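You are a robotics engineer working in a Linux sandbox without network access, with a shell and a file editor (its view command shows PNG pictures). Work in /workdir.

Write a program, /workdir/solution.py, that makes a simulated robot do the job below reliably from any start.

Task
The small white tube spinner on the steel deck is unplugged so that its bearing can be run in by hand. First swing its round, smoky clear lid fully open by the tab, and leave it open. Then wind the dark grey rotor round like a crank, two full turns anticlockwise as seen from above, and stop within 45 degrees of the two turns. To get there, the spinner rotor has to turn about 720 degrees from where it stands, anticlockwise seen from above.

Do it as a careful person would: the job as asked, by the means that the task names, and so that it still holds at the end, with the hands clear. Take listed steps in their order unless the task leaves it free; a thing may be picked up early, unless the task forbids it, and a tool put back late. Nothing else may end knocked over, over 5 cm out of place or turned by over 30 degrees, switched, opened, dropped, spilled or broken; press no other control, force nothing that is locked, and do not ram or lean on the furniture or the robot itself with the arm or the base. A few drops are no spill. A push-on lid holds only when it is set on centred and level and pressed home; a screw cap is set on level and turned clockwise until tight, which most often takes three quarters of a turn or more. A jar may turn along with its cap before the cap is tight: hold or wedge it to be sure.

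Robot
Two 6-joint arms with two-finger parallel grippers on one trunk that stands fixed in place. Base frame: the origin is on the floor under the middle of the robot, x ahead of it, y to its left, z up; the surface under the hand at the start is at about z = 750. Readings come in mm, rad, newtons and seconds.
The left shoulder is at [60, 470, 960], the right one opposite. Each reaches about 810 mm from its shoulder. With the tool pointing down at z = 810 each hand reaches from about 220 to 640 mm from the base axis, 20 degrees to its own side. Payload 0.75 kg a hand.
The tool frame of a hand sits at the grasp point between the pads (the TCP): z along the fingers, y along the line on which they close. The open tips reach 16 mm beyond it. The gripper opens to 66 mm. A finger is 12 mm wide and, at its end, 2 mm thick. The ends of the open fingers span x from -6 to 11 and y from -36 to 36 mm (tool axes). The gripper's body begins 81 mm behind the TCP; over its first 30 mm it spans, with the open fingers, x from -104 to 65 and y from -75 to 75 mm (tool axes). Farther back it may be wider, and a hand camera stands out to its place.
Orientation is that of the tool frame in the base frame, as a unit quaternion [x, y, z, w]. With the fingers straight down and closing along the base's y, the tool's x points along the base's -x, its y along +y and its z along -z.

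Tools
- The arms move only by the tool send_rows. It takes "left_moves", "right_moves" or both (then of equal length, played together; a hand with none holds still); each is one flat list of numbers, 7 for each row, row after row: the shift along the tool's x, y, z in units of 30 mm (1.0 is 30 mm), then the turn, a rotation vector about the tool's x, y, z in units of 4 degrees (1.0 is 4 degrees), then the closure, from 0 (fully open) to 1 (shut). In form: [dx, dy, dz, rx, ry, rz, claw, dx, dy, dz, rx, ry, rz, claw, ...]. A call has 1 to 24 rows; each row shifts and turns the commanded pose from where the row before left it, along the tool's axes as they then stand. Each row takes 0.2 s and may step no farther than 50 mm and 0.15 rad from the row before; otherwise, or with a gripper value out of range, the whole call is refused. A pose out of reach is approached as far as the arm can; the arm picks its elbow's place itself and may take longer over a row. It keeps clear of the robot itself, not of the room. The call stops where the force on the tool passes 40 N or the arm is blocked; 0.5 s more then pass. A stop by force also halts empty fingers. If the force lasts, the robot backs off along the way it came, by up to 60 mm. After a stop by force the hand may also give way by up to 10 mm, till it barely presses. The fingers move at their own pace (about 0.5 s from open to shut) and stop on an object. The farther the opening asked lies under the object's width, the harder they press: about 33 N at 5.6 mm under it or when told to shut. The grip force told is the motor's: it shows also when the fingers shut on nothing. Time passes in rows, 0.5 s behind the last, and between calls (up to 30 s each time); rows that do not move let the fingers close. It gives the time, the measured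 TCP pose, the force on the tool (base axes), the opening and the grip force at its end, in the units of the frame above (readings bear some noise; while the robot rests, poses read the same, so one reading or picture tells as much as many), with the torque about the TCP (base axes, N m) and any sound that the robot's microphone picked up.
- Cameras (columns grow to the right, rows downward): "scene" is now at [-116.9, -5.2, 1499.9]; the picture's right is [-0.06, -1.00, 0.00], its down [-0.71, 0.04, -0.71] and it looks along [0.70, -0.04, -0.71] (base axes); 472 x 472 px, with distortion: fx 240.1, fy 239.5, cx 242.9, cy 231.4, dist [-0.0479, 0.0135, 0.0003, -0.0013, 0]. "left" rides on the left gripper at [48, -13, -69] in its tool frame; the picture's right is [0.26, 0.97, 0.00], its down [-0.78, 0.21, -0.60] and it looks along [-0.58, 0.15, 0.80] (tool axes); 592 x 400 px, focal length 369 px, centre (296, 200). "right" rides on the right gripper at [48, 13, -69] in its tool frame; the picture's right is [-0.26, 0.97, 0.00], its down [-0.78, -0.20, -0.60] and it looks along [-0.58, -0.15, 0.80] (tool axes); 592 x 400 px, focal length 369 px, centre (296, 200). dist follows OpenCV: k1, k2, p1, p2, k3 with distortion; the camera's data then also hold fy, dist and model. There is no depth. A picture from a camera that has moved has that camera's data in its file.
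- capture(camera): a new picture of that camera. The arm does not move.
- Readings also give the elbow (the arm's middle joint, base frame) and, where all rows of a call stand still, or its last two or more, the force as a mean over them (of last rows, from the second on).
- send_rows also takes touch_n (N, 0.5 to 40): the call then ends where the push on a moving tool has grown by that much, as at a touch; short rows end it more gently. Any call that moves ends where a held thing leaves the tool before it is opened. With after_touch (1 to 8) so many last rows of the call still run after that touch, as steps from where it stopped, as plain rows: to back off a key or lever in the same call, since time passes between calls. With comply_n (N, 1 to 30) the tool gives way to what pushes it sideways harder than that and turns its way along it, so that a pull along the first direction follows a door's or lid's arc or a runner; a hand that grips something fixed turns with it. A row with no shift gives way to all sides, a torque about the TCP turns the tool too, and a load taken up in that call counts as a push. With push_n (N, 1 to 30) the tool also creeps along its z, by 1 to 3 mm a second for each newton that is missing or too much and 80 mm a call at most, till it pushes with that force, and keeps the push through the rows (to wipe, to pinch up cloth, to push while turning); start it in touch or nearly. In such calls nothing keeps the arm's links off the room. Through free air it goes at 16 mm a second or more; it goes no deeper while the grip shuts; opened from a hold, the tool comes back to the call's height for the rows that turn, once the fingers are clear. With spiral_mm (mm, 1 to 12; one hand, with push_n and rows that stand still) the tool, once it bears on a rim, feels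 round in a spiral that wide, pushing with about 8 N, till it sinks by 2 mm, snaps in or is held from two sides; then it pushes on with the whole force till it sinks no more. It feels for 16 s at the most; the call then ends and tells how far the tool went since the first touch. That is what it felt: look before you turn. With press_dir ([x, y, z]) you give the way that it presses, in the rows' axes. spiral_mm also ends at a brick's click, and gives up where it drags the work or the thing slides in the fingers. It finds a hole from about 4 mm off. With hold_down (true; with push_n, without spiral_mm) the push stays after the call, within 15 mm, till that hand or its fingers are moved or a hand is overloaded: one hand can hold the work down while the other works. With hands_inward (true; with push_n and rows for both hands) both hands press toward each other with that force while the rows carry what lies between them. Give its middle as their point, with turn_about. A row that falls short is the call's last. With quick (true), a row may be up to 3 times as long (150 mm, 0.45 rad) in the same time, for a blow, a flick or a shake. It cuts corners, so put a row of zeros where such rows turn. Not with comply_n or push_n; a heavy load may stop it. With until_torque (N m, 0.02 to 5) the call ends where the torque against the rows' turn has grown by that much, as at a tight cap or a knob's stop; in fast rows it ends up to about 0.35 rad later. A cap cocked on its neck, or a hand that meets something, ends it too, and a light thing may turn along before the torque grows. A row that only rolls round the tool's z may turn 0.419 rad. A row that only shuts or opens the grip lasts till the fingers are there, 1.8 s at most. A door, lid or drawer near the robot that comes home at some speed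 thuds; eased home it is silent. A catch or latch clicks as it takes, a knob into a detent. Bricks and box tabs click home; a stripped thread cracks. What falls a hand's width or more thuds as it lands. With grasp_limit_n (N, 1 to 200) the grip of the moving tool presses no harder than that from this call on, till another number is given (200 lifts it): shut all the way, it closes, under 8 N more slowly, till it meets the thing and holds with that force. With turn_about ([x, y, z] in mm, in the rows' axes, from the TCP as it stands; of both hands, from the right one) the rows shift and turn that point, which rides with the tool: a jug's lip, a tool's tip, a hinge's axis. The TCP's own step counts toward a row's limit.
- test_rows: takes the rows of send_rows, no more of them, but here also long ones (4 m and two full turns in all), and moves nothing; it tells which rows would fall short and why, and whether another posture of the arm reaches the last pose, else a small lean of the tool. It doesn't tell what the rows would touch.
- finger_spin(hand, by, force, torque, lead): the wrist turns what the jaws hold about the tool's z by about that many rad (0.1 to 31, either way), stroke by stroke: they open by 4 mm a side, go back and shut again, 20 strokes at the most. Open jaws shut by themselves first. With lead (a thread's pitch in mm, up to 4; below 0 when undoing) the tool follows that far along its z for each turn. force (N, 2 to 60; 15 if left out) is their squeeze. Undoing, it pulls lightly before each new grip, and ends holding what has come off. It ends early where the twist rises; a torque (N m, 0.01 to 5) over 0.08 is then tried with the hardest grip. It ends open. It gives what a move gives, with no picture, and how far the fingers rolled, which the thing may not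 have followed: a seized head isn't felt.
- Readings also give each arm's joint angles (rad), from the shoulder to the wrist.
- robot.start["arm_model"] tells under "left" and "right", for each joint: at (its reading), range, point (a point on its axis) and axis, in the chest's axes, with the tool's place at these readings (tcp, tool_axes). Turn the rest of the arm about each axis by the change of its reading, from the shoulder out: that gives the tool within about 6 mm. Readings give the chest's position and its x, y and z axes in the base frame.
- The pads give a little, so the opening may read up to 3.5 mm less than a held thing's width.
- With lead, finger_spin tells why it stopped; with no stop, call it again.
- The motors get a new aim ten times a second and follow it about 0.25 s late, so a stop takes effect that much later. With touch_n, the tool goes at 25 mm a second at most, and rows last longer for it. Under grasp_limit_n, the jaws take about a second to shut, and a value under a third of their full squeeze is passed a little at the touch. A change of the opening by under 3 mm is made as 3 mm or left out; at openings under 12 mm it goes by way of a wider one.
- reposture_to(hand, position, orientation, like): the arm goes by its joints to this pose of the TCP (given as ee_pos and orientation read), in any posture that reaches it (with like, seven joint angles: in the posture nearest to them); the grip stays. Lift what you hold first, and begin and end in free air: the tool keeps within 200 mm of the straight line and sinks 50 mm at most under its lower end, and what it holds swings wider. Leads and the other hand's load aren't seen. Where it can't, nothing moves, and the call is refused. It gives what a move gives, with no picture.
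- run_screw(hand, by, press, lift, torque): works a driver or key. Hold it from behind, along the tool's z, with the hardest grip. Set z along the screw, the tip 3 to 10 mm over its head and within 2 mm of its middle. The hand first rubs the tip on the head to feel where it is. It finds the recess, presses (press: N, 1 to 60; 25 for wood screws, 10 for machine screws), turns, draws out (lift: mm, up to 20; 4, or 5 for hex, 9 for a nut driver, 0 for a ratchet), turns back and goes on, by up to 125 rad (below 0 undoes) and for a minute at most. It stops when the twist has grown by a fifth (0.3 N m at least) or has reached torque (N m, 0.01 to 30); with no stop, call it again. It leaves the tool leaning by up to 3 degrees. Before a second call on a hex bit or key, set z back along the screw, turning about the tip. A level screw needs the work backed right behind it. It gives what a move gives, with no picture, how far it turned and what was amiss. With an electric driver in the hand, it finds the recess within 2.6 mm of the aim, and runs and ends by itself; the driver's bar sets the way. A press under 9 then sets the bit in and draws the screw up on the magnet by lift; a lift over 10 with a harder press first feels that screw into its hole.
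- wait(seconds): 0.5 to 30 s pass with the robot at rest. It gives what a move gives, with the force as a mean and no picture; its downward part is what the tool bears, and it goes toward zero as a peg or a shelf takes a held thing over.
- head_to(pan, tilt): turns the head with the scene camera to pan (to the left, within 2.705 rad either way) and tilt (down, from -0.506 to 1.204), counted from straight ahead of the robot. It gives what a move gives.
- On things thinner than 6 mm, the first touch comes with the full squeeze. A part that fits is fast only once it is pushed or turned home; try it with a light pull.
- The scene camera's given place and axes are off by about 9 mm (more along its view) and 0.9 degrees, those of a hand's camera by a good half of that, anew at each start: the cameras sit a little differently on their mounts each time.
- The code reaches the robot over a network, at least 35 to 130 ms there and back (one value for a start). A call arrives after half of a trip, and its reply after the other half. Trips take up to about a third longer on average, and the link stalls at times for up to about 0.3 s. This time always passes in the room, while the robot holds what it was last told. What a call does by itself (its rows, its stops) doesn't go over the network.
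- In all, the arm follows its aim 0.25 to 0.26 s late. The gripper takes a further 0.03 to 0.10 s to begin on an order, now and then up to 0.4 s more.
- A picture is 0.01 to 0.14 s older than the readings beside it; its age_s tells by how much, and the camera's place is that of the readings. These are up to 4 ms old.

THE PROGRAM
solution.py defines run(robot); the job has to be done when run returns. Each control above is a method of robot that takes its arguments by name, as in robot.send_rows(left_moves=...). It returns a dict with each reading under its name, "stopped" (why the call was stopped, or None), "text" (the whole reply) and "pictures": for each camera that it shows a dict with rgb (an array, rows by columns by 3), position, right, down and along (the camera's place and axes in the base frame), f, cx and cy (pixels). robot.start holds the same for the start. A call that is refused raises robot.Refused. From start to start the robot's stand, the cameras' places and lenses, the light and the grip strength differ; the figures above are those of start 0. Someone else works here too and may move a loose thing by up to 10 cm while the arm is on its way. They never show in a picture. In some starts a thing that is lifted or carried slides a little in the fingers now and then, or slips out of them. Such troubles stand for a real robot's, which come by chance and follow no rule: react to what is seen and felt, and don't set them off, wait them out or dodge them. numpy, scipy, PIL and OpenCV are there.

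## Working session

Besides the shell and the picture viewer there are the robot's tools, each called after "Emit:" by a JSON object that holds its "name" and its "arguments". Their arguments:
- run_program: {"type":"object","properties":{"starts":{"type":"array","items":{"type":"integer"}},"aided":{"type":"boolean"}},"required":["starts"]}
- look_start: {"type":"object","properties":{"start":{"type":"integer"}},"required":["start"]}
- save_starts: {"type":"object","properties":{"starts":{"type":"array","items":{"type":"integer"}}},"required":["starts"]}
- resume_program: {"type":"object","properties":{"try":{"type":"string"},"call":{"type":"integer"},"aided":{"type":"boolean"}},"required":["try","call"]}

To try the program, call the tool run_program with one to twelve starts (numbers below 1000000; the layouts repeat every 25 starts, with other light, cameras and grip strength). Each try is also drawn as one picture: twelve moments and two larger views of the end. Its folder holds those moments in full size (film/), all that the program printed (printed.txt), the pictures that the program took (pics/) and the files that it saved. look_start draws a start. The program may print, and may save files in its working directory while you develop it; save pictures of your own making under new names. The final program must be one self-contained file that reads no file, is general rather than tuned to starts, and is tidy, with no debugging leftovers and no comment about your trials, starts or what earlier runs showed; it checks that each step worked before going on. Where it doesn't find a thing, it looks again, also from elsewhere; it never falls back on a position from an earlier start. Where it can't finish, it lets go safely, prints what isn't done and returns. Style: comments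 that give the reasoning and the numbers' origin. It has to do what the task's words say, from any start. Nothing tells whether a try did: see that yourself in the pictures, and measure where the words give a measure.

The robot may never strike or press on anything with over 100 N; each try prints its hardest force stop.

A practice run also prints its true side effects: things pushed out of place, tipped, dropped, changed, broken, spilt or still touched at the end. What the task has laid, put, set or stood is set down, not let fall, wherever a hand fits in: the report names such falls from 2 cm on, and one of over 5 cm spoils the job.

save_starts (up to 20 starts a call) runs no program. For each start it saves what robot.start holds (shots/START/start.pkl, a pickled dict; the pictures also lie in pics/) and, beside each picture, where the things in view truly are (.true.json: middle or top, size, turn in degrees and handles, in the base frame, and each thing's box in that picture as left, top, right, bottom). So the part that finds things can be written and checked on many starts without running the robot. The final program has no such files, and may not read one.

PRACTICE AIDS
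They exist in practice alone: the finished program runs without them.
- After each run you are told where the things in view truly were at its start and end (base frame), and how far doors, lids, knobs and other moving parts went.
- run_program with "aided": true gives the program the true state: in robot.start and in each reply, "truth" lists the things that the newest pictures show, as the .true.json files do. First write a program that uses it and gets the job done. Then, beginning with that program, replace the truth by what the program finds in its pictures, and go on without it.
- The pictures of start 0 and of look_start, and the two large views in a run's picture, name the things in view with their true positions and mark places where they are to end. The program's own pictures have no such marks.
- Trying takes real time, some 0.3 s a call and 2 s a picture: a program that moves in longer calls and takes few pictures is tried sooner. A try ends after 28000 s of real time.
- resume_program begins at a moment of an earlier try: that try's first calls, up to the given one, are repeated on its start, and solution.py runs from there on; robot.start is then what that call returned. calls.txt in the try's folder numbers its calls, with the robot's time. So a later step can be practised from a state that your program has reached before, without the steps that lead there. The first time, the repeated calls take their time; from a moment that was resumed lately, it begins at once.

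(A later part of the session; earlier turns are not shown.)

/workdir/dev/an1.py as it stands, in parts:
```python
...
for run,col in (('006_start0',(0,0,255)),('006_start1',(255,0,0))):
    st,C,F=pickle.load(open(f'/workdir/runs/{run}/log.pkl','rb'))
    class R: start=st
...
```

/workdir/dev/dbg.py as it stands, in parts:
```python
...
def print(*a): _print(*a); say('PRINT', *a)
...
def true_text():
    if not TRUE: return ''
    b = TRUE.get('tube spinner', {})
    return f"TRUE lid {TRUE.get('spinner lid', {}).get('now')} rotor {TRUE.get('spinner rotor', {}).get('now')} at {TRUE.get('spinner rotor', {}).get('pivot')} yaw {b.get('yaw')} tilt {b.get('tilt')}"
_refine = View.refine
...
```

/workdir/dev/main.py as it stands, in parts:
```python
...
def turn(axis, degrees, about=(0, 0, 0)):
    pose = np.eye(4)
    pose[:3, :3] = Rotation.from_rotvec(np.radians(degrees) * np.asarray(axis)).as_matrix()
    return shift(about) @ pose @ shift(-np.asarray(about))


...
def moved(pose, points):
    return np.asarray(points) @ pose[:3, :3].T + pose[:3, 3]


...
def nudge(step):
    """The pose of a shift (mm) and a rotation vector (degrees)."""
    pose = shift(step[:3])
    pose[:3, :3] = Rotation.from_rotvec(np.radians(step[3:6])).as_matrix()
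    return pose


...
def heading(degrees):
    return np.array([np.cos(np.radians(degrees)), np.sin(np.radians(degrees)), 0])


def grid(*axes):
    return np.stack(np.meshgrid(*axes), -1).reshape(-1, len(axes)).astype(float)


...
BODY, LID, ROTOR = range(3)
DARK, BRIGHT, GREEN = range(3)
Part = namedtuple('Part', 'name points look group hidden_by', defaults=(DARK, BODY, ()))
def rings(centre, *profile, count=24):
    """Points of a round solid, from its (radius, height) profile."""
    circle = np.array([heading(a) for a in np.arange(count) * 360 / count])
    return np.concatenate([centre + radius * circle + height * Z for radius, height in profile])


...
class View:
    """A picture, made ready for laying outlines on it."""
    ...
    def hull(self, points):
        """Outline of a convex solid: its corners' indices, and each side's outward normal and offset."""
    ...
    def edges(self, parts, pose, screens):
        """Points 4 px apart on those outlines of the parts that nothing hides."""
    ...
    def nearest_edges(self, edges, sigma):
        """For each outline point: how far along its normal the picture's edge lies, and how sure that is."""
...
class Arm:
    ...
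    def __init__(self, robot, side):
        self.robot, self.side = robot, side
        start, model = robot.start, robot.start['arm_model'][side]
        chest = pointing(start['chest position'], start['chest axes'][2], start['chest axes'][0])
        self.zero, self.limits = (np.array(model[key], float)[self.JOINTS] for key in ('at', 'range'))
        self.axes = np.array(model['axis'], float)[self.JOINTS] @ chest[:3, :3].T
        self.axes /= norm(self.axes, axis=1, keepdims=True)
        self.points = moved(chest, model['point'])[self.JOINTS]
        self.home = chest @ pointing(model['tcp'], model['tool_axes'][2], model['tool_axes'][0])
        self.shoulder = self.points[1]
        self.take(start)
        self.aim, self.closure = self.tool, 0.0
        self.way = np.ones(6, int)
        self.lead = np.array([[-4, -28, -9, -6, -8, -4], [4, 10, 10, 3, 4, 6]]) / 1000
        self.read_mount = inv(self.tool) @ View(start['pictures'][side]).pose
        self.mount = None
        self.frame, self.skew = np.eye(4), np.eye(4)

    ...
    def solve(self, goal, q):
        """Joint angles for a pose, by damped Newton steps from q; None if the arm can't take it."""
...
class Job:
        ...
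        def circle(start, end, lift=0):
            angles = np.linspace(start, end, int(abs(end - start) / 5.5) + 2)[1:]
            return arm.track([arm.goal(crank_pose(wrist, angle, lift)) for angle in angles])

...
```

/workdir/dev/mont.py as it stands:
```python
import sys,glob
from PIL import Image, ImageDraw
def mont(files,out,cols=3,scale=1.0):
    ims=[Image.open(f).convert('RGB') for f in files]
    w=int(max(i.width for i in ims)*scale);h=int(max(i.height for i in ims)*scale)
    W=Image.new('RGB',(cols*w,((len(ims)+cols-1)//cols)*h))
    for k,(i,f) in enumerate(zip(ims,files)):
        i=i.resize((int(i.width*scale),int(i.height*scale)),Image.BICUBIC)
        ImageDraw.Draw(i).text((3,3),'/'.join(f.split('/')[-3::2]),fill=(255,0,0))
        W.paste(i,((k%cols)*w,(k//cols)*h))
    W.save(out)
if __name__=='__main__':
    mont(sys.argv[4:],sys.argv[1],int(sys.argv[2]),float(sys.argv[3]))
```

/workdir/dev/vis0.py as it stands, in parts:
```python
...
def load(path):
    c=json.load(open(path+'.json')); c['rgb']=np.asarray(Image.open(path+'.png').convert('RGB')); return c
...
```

View /workdir/runs/008_start0/film.png

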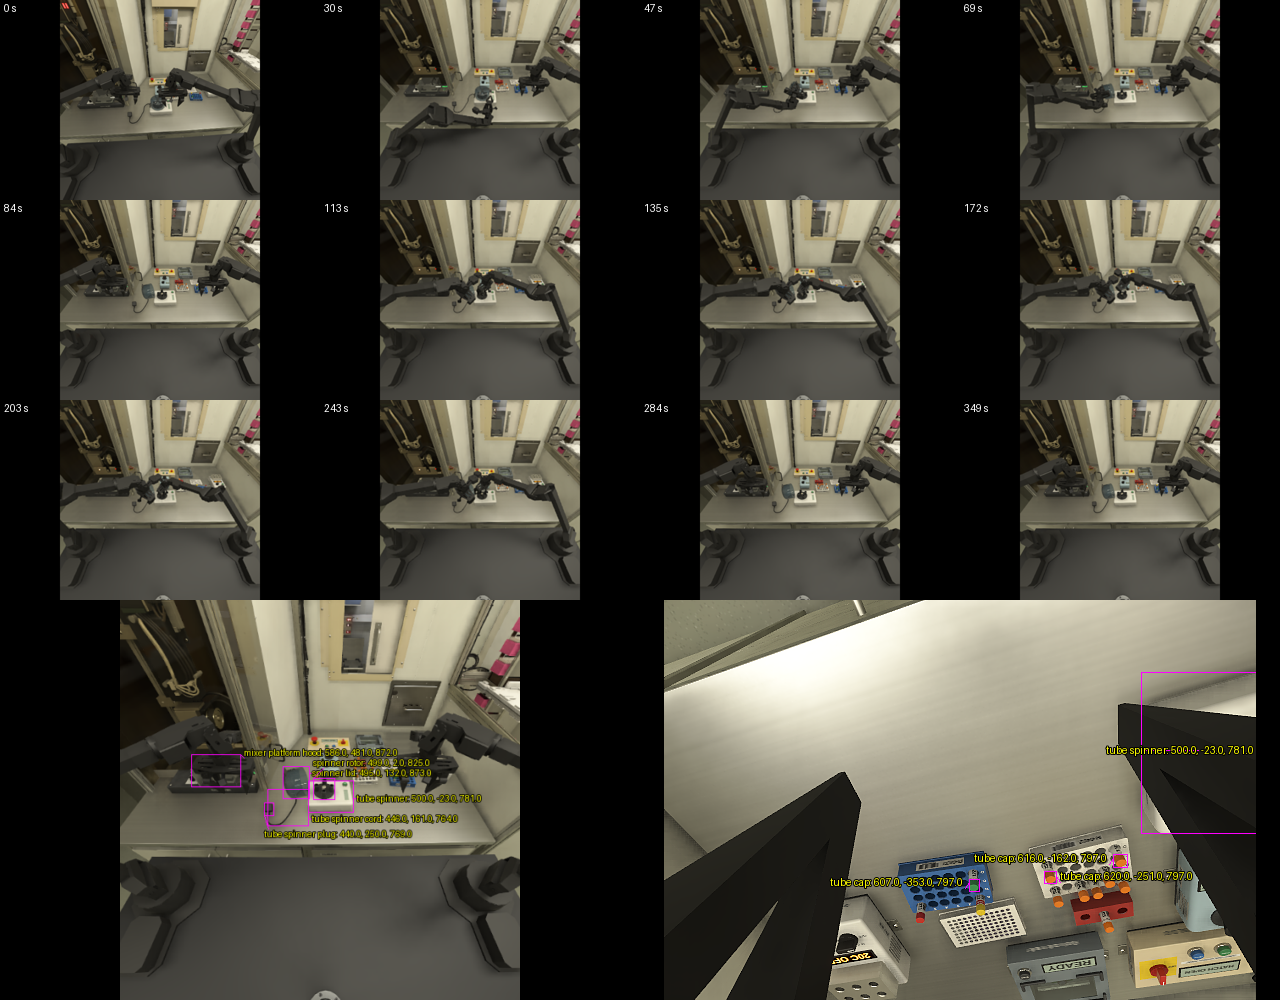

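```bash
cd /workdir && grep "fit s\|PRINT" runs/008_start2/log.txt | cut -c1-130 | sed 's/ at \[/ [/; s/TRUE/T/' | tail -52; python3 dev/mont.py z.png 3 1.1 runs/008_start0/fit_048* runs/008_start0/fit_087* runs/008_start0/fit_094* runs/008_start0/fit_057* $(ls runs/008_start2/fit_* | tail -14 | sed -n '1p;4p;7p;10p;14p')
```

```text
#27 fit s=0.58 [ 45 116  18] [ 91 197  23] lid 100.1 rotor -0.4 T lid 99.9 rotor 0.0 [450.0, 50.0, 812.0] yaw -90.0 tilt 0
#35 fit s=0.66 [ 69 121  55] [112 193  64] lid 104.7 rotor 0.7 T lid 105.0 rotor 0.0 [450.0, 50.0, 812.0] yaw -90.0 tilt 0
#41 fit s=0.96 [82 54 77] [82 60 79] lid 105.1 rotor 0.3 T lid 105.0 rotor 0.0 [450.0, 50.0, 812.0] yaw -90.0 tilt 0
#41 fit s=0.96 [82 54 77] [82 60 79] lid 105.1 rotor 0.3 T lid 105.0 rotor 0.0 [450.0, 50.0, 812.0] yaw -90.0 tilt 0
#41 fit s=0.96 [82 54 77] [82 60 79] lid 105.1 rotor 0.3 T lid 105.0 rotor 0.0 [450.0, 50.0, 812.0] yaw -90.0 tilt 0
#41 fit s=0.36 [33  4 43] [83 59 78] lid 104.9 rotor 10.4 T lid 105.0 rotor 0.0 [450.0, 50.0, 812.0] yaw -90.0 tilt 0
#41 fit s=0.66 [49 17 77] [82 57 79] lid 105.1 rotor -19.0 T lid 105.0 rotor 0.0 [450.0, 50.0, 812.0] yaw -90.0 tilt 0
#44 fit s=0.87 [151  85  83] [152 108 106] lid 105.3 rotor -0.1 T lid 105.0 rotor 0.0 [450.0, 50.0, 812.0] yaw -90.0 tilt 0
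#46 fit s=0.92 [161  66  97] [165  89  97] lid 104.9 rotor -0.2 T lid 105.0 rotor 0.0 [450.0, 50.0, 812.0] yaw -90.0 tilt 0
#50 fit s=0.94 [169   1 169] [178   1 180] lid 105.3 rotor -0.3 T lid 105.0 rotor 0.0 [450.0, 50.0, 812.0] yaw -90.0 tilt 0
#53 fit s=0.96 [ 58  50 114] [ 62  55 115] lid 105.3 rotor -0.4 T lid 105.0 rotor 0.0 [450.0, 50.0, 812.0] yaw -90.0 tilt 0
#56 fit s=0.89 [122 100 122] [129 130 127] lid 105.2 rotor -0.0 T lid 105.0 rotor 0.0 [450.0, 50.0, 812.0] yaw -90.0 tilt 0
#59 fit s=0.96 [197  38 150] [204  44 153] lid 105.1 rotor -0.2 T lid 105.0 rotor 0.0 [450.0, 50.0, 812.0] yaw -90.0 tilt 0
#65 fit s=0.94 [116   7  49] [117   7  59] lid 105.3 rotor 17.0 T lid 105.0 rotor 16.7 [450.0, 50.0, 812.0] yaw -90.0 tilt 0
#68 fit s=0.98 [122   0  32] [122   0  35] lid 105.3 rotor 44.6 T lid 105.0 rotor 45.6 [450.0, 50.0, 812.0] yaw -90.0 tilt 0
#71 fit s=0.98 [141   0  26] [144   0  27] lid 105.3 rotor 66.1 T lid 105.0 rotor 67.3 [450.0, 50.0, 812.0] yaw -90.0 tilt 0
#74 fit s=0.96 [136   0  29] [139   0  33] lid 105.3 rotor 106.9 T lid 105.0 rotor 107.5 [450.0, 50.0, 812.0] yaw -90.0 tilt
#77 fit s=0.97 [151   0  46] [154   0  49] lid 105.3 rotor 136.3 T lid 105.0 rotor 136.5 [450.0, 50.0, 812.0] yaw -90.0 tilt
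#80 fit s=0.92 [141   3  75] [147   3  88] lid 105.3 rotor 169.7 T lid 105.0 rotor 169.9 [450.0, 50.0, 812.0] yaw -90.0 tilt
#83 fit s=0.95 [147  19  82] [149  19  93] lid 105.2 rotor 196.4 T lid 105.0 rotor 196.5 [450.0, 50.0, 812.0] yaw -90.0 tilt
#86 fit s=0.91 [146  10  76] [151  14  89] lid 105.2 rotor 227.8 T lid 105.0 rotor 227.6 [450.0, 50.0, 812.0] yaw -90.0 tilt
#89 fit s=0.92 [139  11  83] [146  15  93] lid 105.2 rotor 254.9 T lid 105.0 rotor 254.7 [450.0, 50.0, 812.0] yaw -90.0 tilt
#92 fit s=0.94 [147   9  69] [148  14  78] lid 105.2 rotor 281.2 T lid 105.0 rotor 281.7 [450.0, 50.0, 812.0] yaw -90.0 tilt
#95 fit s=0.95 [152   5  52] [152   9  58] lid 105.3 rotor 309.7 T lid 105.0 rotor 309.4 [450.0, 50.0, 812.0] yaw -90.0 tilt
#98 fit s=0.94 [132   9  47] [132  11  57] lid 105.3 rotor 348.4 T lid 105.0 rotor 347.9 [450.0, 50.0, 812.0] yaw -90.0 tilt
#101 fit s=0.96 [117   7  50] [117   7  58] lid 105.3 rotor 376.8 T lid 105.0 rotor 376.1 [450.0, 50.0, 812.0] yaw -90.0 til
#104 fit s=0.97 [122   0  33] [122   0  37] lid 105.3 rotor 404.9 T lid 105.0 rotor 406.1 [450.0, 50.0, 812.0] yaw -90.0 til
#107 fit s=0.98 [138   0  19] [139   0  22] lid 105.3 rotor 433.5 T lid 105.0 rotor 434.7 [450.0, 50.0, 812.0] yaw -90.0 til
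PRINT Backing off: the rotor is not to be seen.
#113 fit s=0.96 [82 54 74] [82 59 77] lid 105.6 rotor 438.9 T lid 105.0 rotor 438.9 [450.0, 50.0, 812.0] yaw -90.0 tilt 0
#113 fit s=0.63 [45 17 74] [82 57 76] lid 105.7 rotor 419.0 T lid 105.0 rotor 438.9 [450.0, 50.0, 812.0] yaw -90.0 tilt 0
#113 fit s=0.96 [82 54 74] [82 59 77] lid 105.6 rotor 438.9 T lid 105.0 rotor 438.9 [450.0, 50.0, 812.0] yaw -90.0 tilt 0
#113 fit s=0.42 [21 43 32] [91 60 78] lid 105.3 rotor 419.5 T lid 105.0 rotor 438.9 [450.0, 50.0, 812.0] yaw -90.0 tilt 0
#113 fit s=0.59 [46 10 74] [84 59 76] lid 105.7 rotor 409.5 T lid 105.0 rotor 438.9 [450.0, 50.0, 812.0] yaw -90.0 tilt 0
#116 fit s=0.85 [148  75  85] [150 104 107] lid 105.2 rotor 439.1 T lid 105.0 rotor 438.9 [450.0, 50.0, 812.0] yaw -90.0 til
#118 fit s=0.93 [168  73  92] [171  96  92] lid 104.9 rotor 438.7 T lid 105.0 rotor 438.9 [450.0, 50.0, 812.0] yaw -90.0 til
#122 fit s=0.97 [207   1 132] [216   1 135] lid 105.3 rotor 438.8 T lid 105.0 rotor 438.9 [450.0, 50.0, 812.0] yaw -90.0 til
#125 fit s=0.95 [ 57  43 130] [ 63  50 130] lid 105.3 rotor 438.6 T lid 105.0 rotor 438.9 [450.0, 50.0, 812.0] yaw -90.0 til
#128 fit s=0.90 [104 109 122] [111 140 123] lid 105.2 rotor 438.9 T lid 105.0 rotor 438.9 [450.0, 50.0, 812.0] yaw -90.0 til
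#131 fit s=0.95 [215  31 139] [222  39 145] lid 105.0 rotor 438.8 T lid 105.0 rotor 438.9 [450.0, 50.0, 812.0] yaw -90.0 til
#137 fit s=0.91 [126   8  47] [128  11  59] lid 105.2 rotor 458.2 T lid 105.0 rotor 457.4 [450.0, 50.0, 812.0] yaw -90.0 til
#140 fit s=0.95 [120   0  35] [121   3  39] lid 105.2 rotor 485.2 T lid 105.0 rotor 485.9 [450.0, 50.0, 812.0] yaw -90.0 til
#143 fit s=0.97 [135   0  32] [138   0  35] lid 105.2 rotor 517.2 T lid 105.0 rotor 518.2 [450.0, 50.0, 812.0] yaw -90.0 til
#146 fit s=0.95 [137   0  30] [140   0  36] lid 105.2 rotor 544.0 T lid 105.0 rotor 544.7 [450.0, 50.0, 812.0] yaw -90.0 til
#149 fit s=0.97 [152   0  41] [153   0  46] lid 105.2 rotor 570.9 T lid 105.0 rotor 571.5 [450.0, 50.0, 812.0] yaw -90.0 til
#152 fit s=0.94 [148   0  74] [152   0  83] lid 105.2 rotor 601.5 T lid 105.0 rotor 601.5 [450.0, 50.0, 812.0] yaw -90.0 til
#155 fit s=0.92 [142  14  84] [147  18  97] lid 105.1 rotor 631.2 T lid 105.0 rotor 631.3 [450.0, 50.0, 812.0] yaw -90.0 til
#158 fit s=0.92 [146  11  82] [151  18  90] lid 105.1 rotor 661.6 T lid 105.0 rotor 661.8 [450.0, 50.0, 812.0] yaw -90.0 til
#161 fit s=0.94 [142  14  87] [145  19  95] lid 105.1 rotor 695.9 T lid 105.0 rotor 695.8 [450.0, 50.0, 812.0] yaw -90.0 til
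#164 fit s=0.92 [145   9  80] [149  15  90] lid 105.1 rotor 718.5 T lid 105.0 rotor 718.3 [450.0, 50.0, 812.0] yaw -90.0 til
#167 fit s=0.86 [150  78  87] [153 106 108] lid 105.3 rotor 718.2 T lid 105.0 rotor 718.3 [450.0, 50.0, 812.0] yaw -90.0 til
PRINT Done: lid at 105 degrees, rotor wound by 718 degrees.
```

View /workdir/z.png

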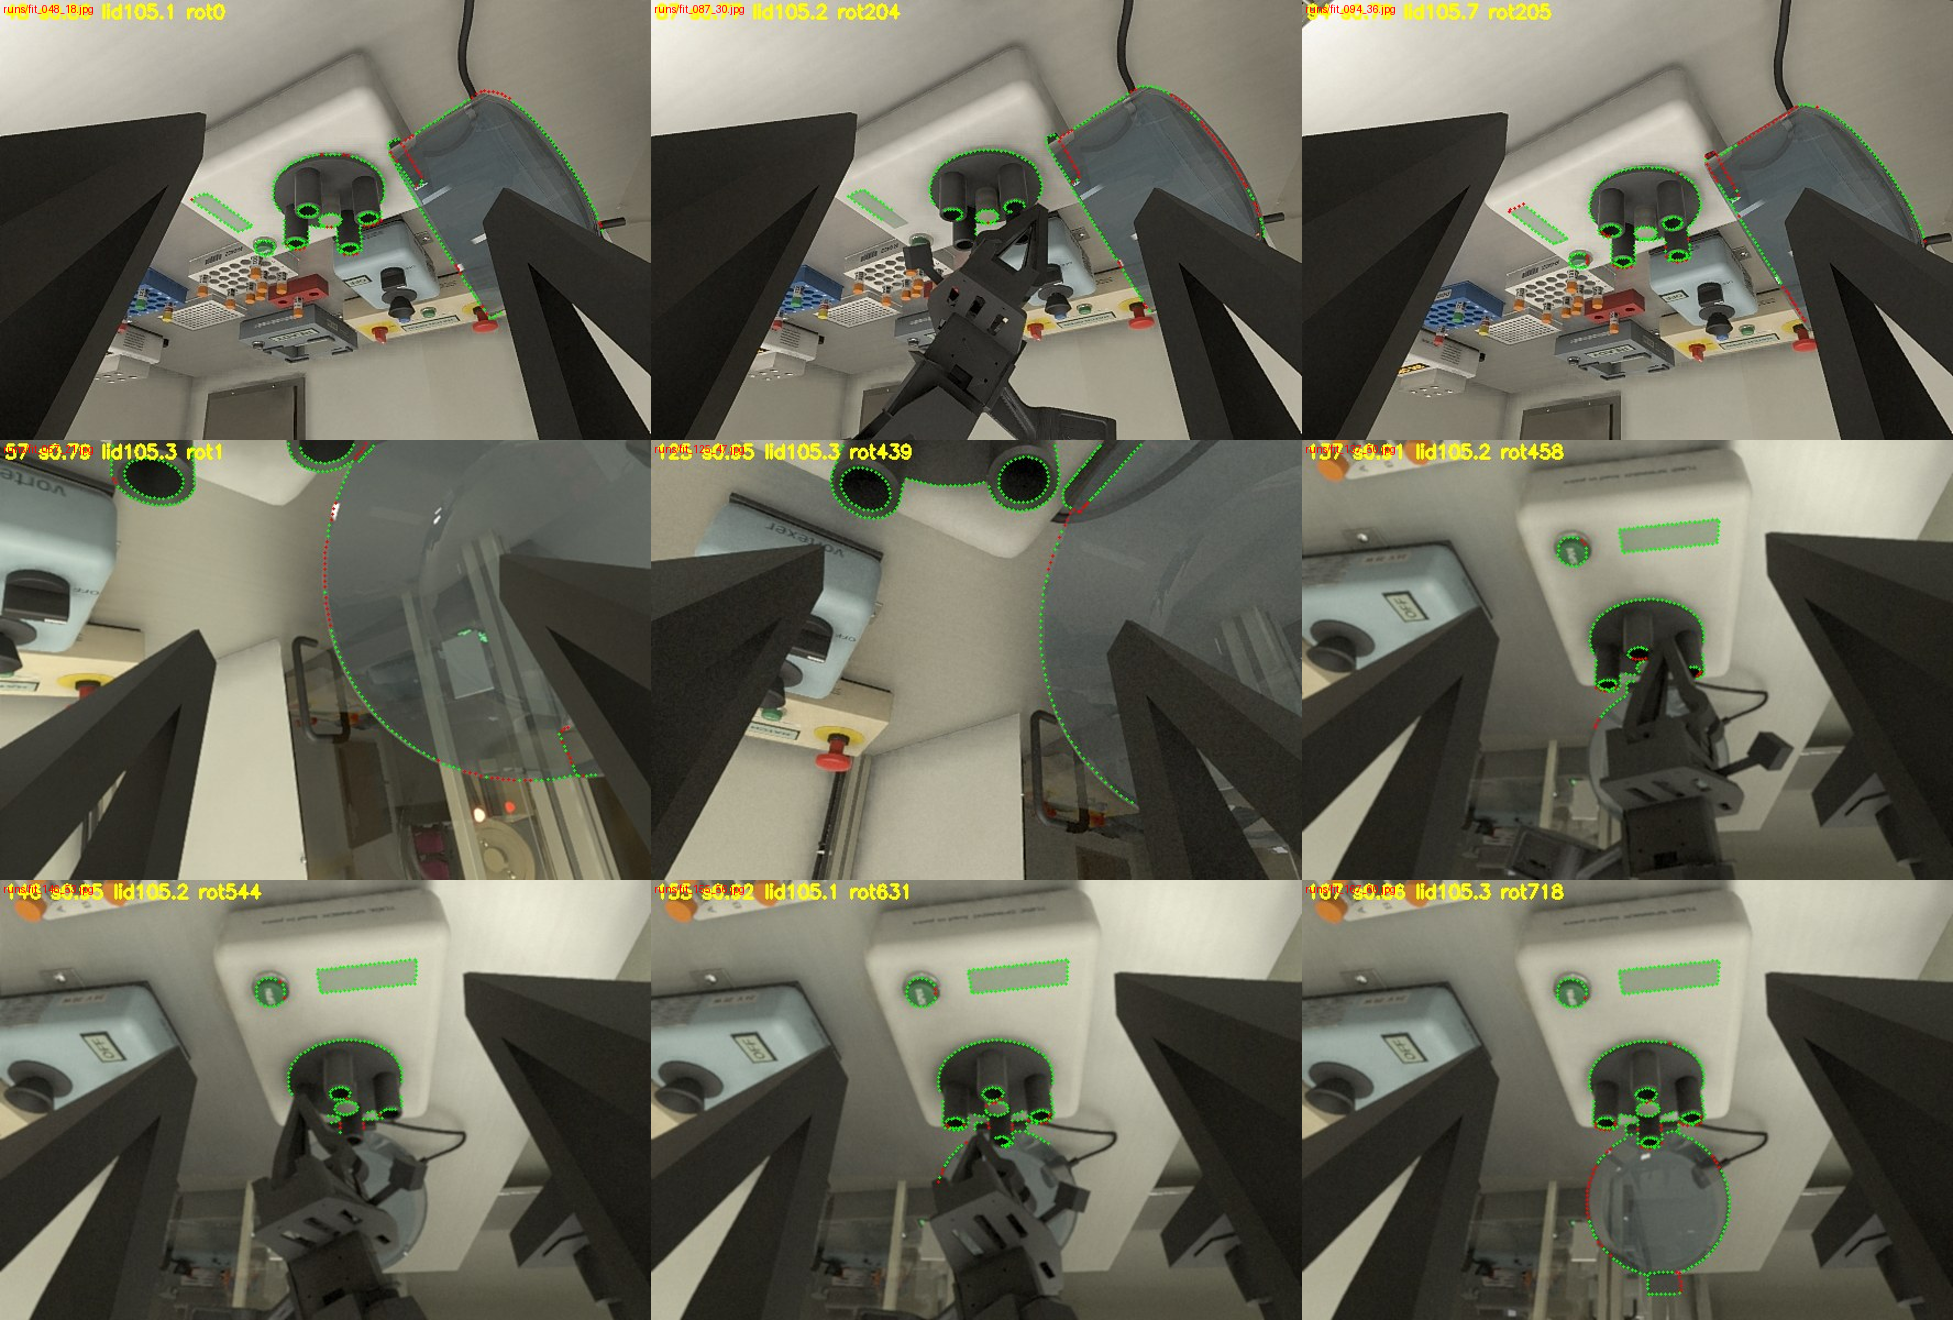

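```bash
cd /workdir/dev && cat > ba2.py <<'E'
import pickle,sys,glob
import main
from main import *
np.set_printoptions(precision=2,suppress=True,linewidth=200)
P0=dict(r0=63,z0=.3,r1=63,z1=66.9,r2=61.8,z2=69.5,r2b=59,z2b=71.3,r3=31.5,z3=76.4,z4=76.8,cy=0,tx=15.5,ty0=-81.4,ty1=-62.9,tz0=56.6,tz1=62.8,hy=68,hz=4,
 bx=24.7,by0=65.4,by1=73.2,bz=8.2,dr=46.7,dz0=2.9,dz1=7.6,hubr=9,hubz=31.7,pr=10.1,pz=42,hole=7.2,dx0=-52.9,dx1=8.7,dy0=-106.8,dy1=-89,ur=9,uz0=3.1,uz1=10)
def parts(p,lid,rotor):
    bare=lid>60; solid=('rotor',) if bare else ('lid',)
    sw=turn(-X,lid,(0,p['hy'],p['hz']))
    shell=rings(p['cy']*Y,(p['r0'],p['z0']),(p['r1'],p['z1']),(p['r2'],p['z2']),(p['r2b'],p['z2b']),(p['r3'],p['z3']),(1,p['z4']),count=48)
    tab=grid((-p['tx'],p['tx']),(p['ty0'],p['ty1']),(p['tz0'],p['tz1']))
    L=[Part('display',grid((p['dx0'],p['dx1']),(p['dy0'],p['dy1']),(0.3,)),GREEN,BODY,solid+('tab','button')),
       Part('button',rings((40,-98,0),(p['ur'],p['uz0']),(p['ur'],p['uz1']-1),(p['ur']-1,p['uz1'])),GREEN,BODY,solid+('tab',)),
       Part('hinge',grid((-p['bx'],p['bx']),(p['by0'],p['by1']),(0,p['bz'])),DARK,BODY,solid+('lid',)),
       Part('lid',moved(sw,shell),DARK,LID,('tab','hinge','rotor')),Part('tab',moved(sw,tab),DARK,LID)]
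    if bare:
        L+=[Part('rotor',rings(0,(p['dr'],p['dz0']),(p['dr'],p['dz1']),count=48),DARK,BODY,('rotor',)),Part('hub',rings(0,(p['hubr'],p['hubz'])),BRIGHT)]
        for k in range(4):
            foot=33*heading(rotor+90*k)
            L+=[Part('rotor',rings(foot,(p['pr'],7.6),(p['pr'],p['pz'])),DARK,ROTOR,('rotor',)),Part('hole',rings(foot,(p['hole'],p['pz'])),DARK,ROTOR)]
    return [q._replace(group=i) for i,q in enumerate(L)]
views=[]
for run in sys.argv[1:]:
    st,C,F=pickle.load(open(f'/workdir/runs/{run}/log.pkl','rb')); T={}; TT=[]; last=None
    for n,kw,r in C:
        for x in r.get('truth') or []: T[x['name']]=x
        TT.append((T.get('spinner lid',{}).get('now'),T.get('spinner rotor',{}).get('now')))
    for n,fit,screens,sp in F:
        if not sp or C[n-1][1]['camera']=='scene' or fit['support']<.55: continue
        if any(norm(inv(fit['pose'])[:3,3]-inv(v['pose'])[:3,3])<25 and abs(v['lid']-TT[n-1][0])<3 for v in views if v['run']==run): continue
        views.append(dict(run=run,n=n,v=View(C[n-1][2]['pictures'][C[n-1][1]['camera']]),pose=fit['pose'],screens=screens,lid=TT[n-1][0],rotor=TT[n-1][1]))
print(len(views))
keys=list(P0); p=dict(P0)
def res(v,L,pose,tg,gi):
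    out=np.zeros(len(tg))
    for i,q in enumerate(L):
        m=gi==i
        if m.any(): h=v.hull(moved(pose,q.points)); out[m]=(tg[m]@h[2].T-h[3]).max(1)
    return out
for sigma in (3,3,2.5,2,2,1.5,1.5,1.2,1,1,1):
    H=np.eye(len(keys))/2**2; g=-np.array([p[k]-P0[k] for k in keys])/2**2; keep=[]; S=[]
    for w in views:
        v=w['v']; L=parts(p,w['lid'],w['rotor']); e=v.edges(L,w['pose'],w['screens']); off,wt,fd=v.nearest_edges(e,sigma); S.append(v.nearest_edges(e,1)[2].mean())
        tg=e.pixels+e.normals*off[:,None]; r=res(v,L,w['pose'],tg,e.group)
        A=np.array([(res(v,L,w['pose']@nudge(np.eye(6)[j]*.05),tg,e.group)-r)/.05 for j in range(6)]).T
        B=np.array([(res(v,parts({**p,k:p[k]+.05},w['lid'],w['rotor']),w['pose'],tg,e.group)-r)/.05 for k in keys]).T
        W=wt/3; AA=inv(A.T*W@A+np.eye(6)*.01); AB=A.T*W@B; Ar=A.T*W@r
        H+=B.T*W@B-AB.T@AA@AB; g+=-(B.T*W@r)+AB.T@AA@Ar; keep.append((AA,AB,Ar))
    d=np.linalg.solve(H,g)
    for k,x in zip(keys,d): p[k]+=x
    for w,(AA,AB,Ar) in zip(views,keep): w['pose']=w['pose']@nudge(-AA@(Ar+AB@d))
    print(sigma,'support mean %.3f min %.2f'%(np.mean(S),min(S)),flush=True)
print({k:round(float(x),1) for k,x in p.items()}); print(np.array(S))
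ims=[]
for i in np.argsort(S)[:9]:
    w=views[i]; v=w['v']; e=v.edges(parts(p,w['lid'],w['rotor']),w['pose'],w['screens']); fd=v.nearest_edges(e,1)[2]
    im=((v.rgb/255.)**.75*255).astype('uint8').copy()
    for u,k in zip(e.pixels,fd): cv2.circle(im,tuple(int(round(x)) for x in u),1,(0,255,0) if k else (255,0,0),-1)
    ims.append(im)
cv2.imwrite('/workdir/z.png',np.vstack([np.hstack(ims[i:i+3]) for i in (0,3,6)])[...,::-1])
E
time python3 ba2.py 006_start1 008_start0 008_start2
```

```text
36
3 support mean 0.764 min 0.43
3 support mean 0.796 min 0.39
2.5 support mean 0.784 min 0.29
2 support mean 0.782 min 0.25
2 support mean 0.799 min 0.27
1.5 support mean 0.808 min 0.33
1.5 support mean 0.820 min 0.40
1.2 support mean 0.827 min 0.44
1 support mean 0.826 min 0.45
1 support mean 0.823 min 0.45
1 support mean 0.826 min 0.46
{'r0': 63.4, 'z0': 1.0, 'r1': 62.8, 'z1': 67.1, 'r2': 61.4, 'z2': 69.1, 'r2b': 59.5, 'z2b': 71.3, 'r3': 36.1, 'z3': 75.7, 'z4': 75.5, 'cy': -0.6, 'tx': 15.4, 'ty0': -81.8, 'ty1': -63.2, 'tz0': 56.5, 'tz1': 62.6, 'hy': 67.6, 'hz': 3.8, 'bx': 24.8, 'by0': 65.8, 'by1': 73.2, 'bz': 8.6, 'dr': 46.7, 'dz0': 2.8, 'dz1': 7.9, 'hubr': 9.0, 'hubz': 31.8, 'pr': 10.2, 'pz': 42.1, 'hole': 7.2, 'dx0': -52.5, 'dx1': 9.0, 'dy0': -107.0, 'dy1': -89.0, 'ur': 9.1, 'uz0': 2.7, 'uz1': 10.1}
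[0.82 0.77 0.78 0.78 0.46 0.83 0.83 0.94 0.94 0.95 0.86 0.98 0.85 0.74 0.73 0.72 0.76 0.77 0.87 0.92 0.86 0.79 0.85 0.9  0.86 0.72 0.7  0.75 0.66 0.69 0.87 0.93 0.97 0.98 0.94 0.98]
real	0m34.448s
user	0m39.125s
sys	0m0.752s
```

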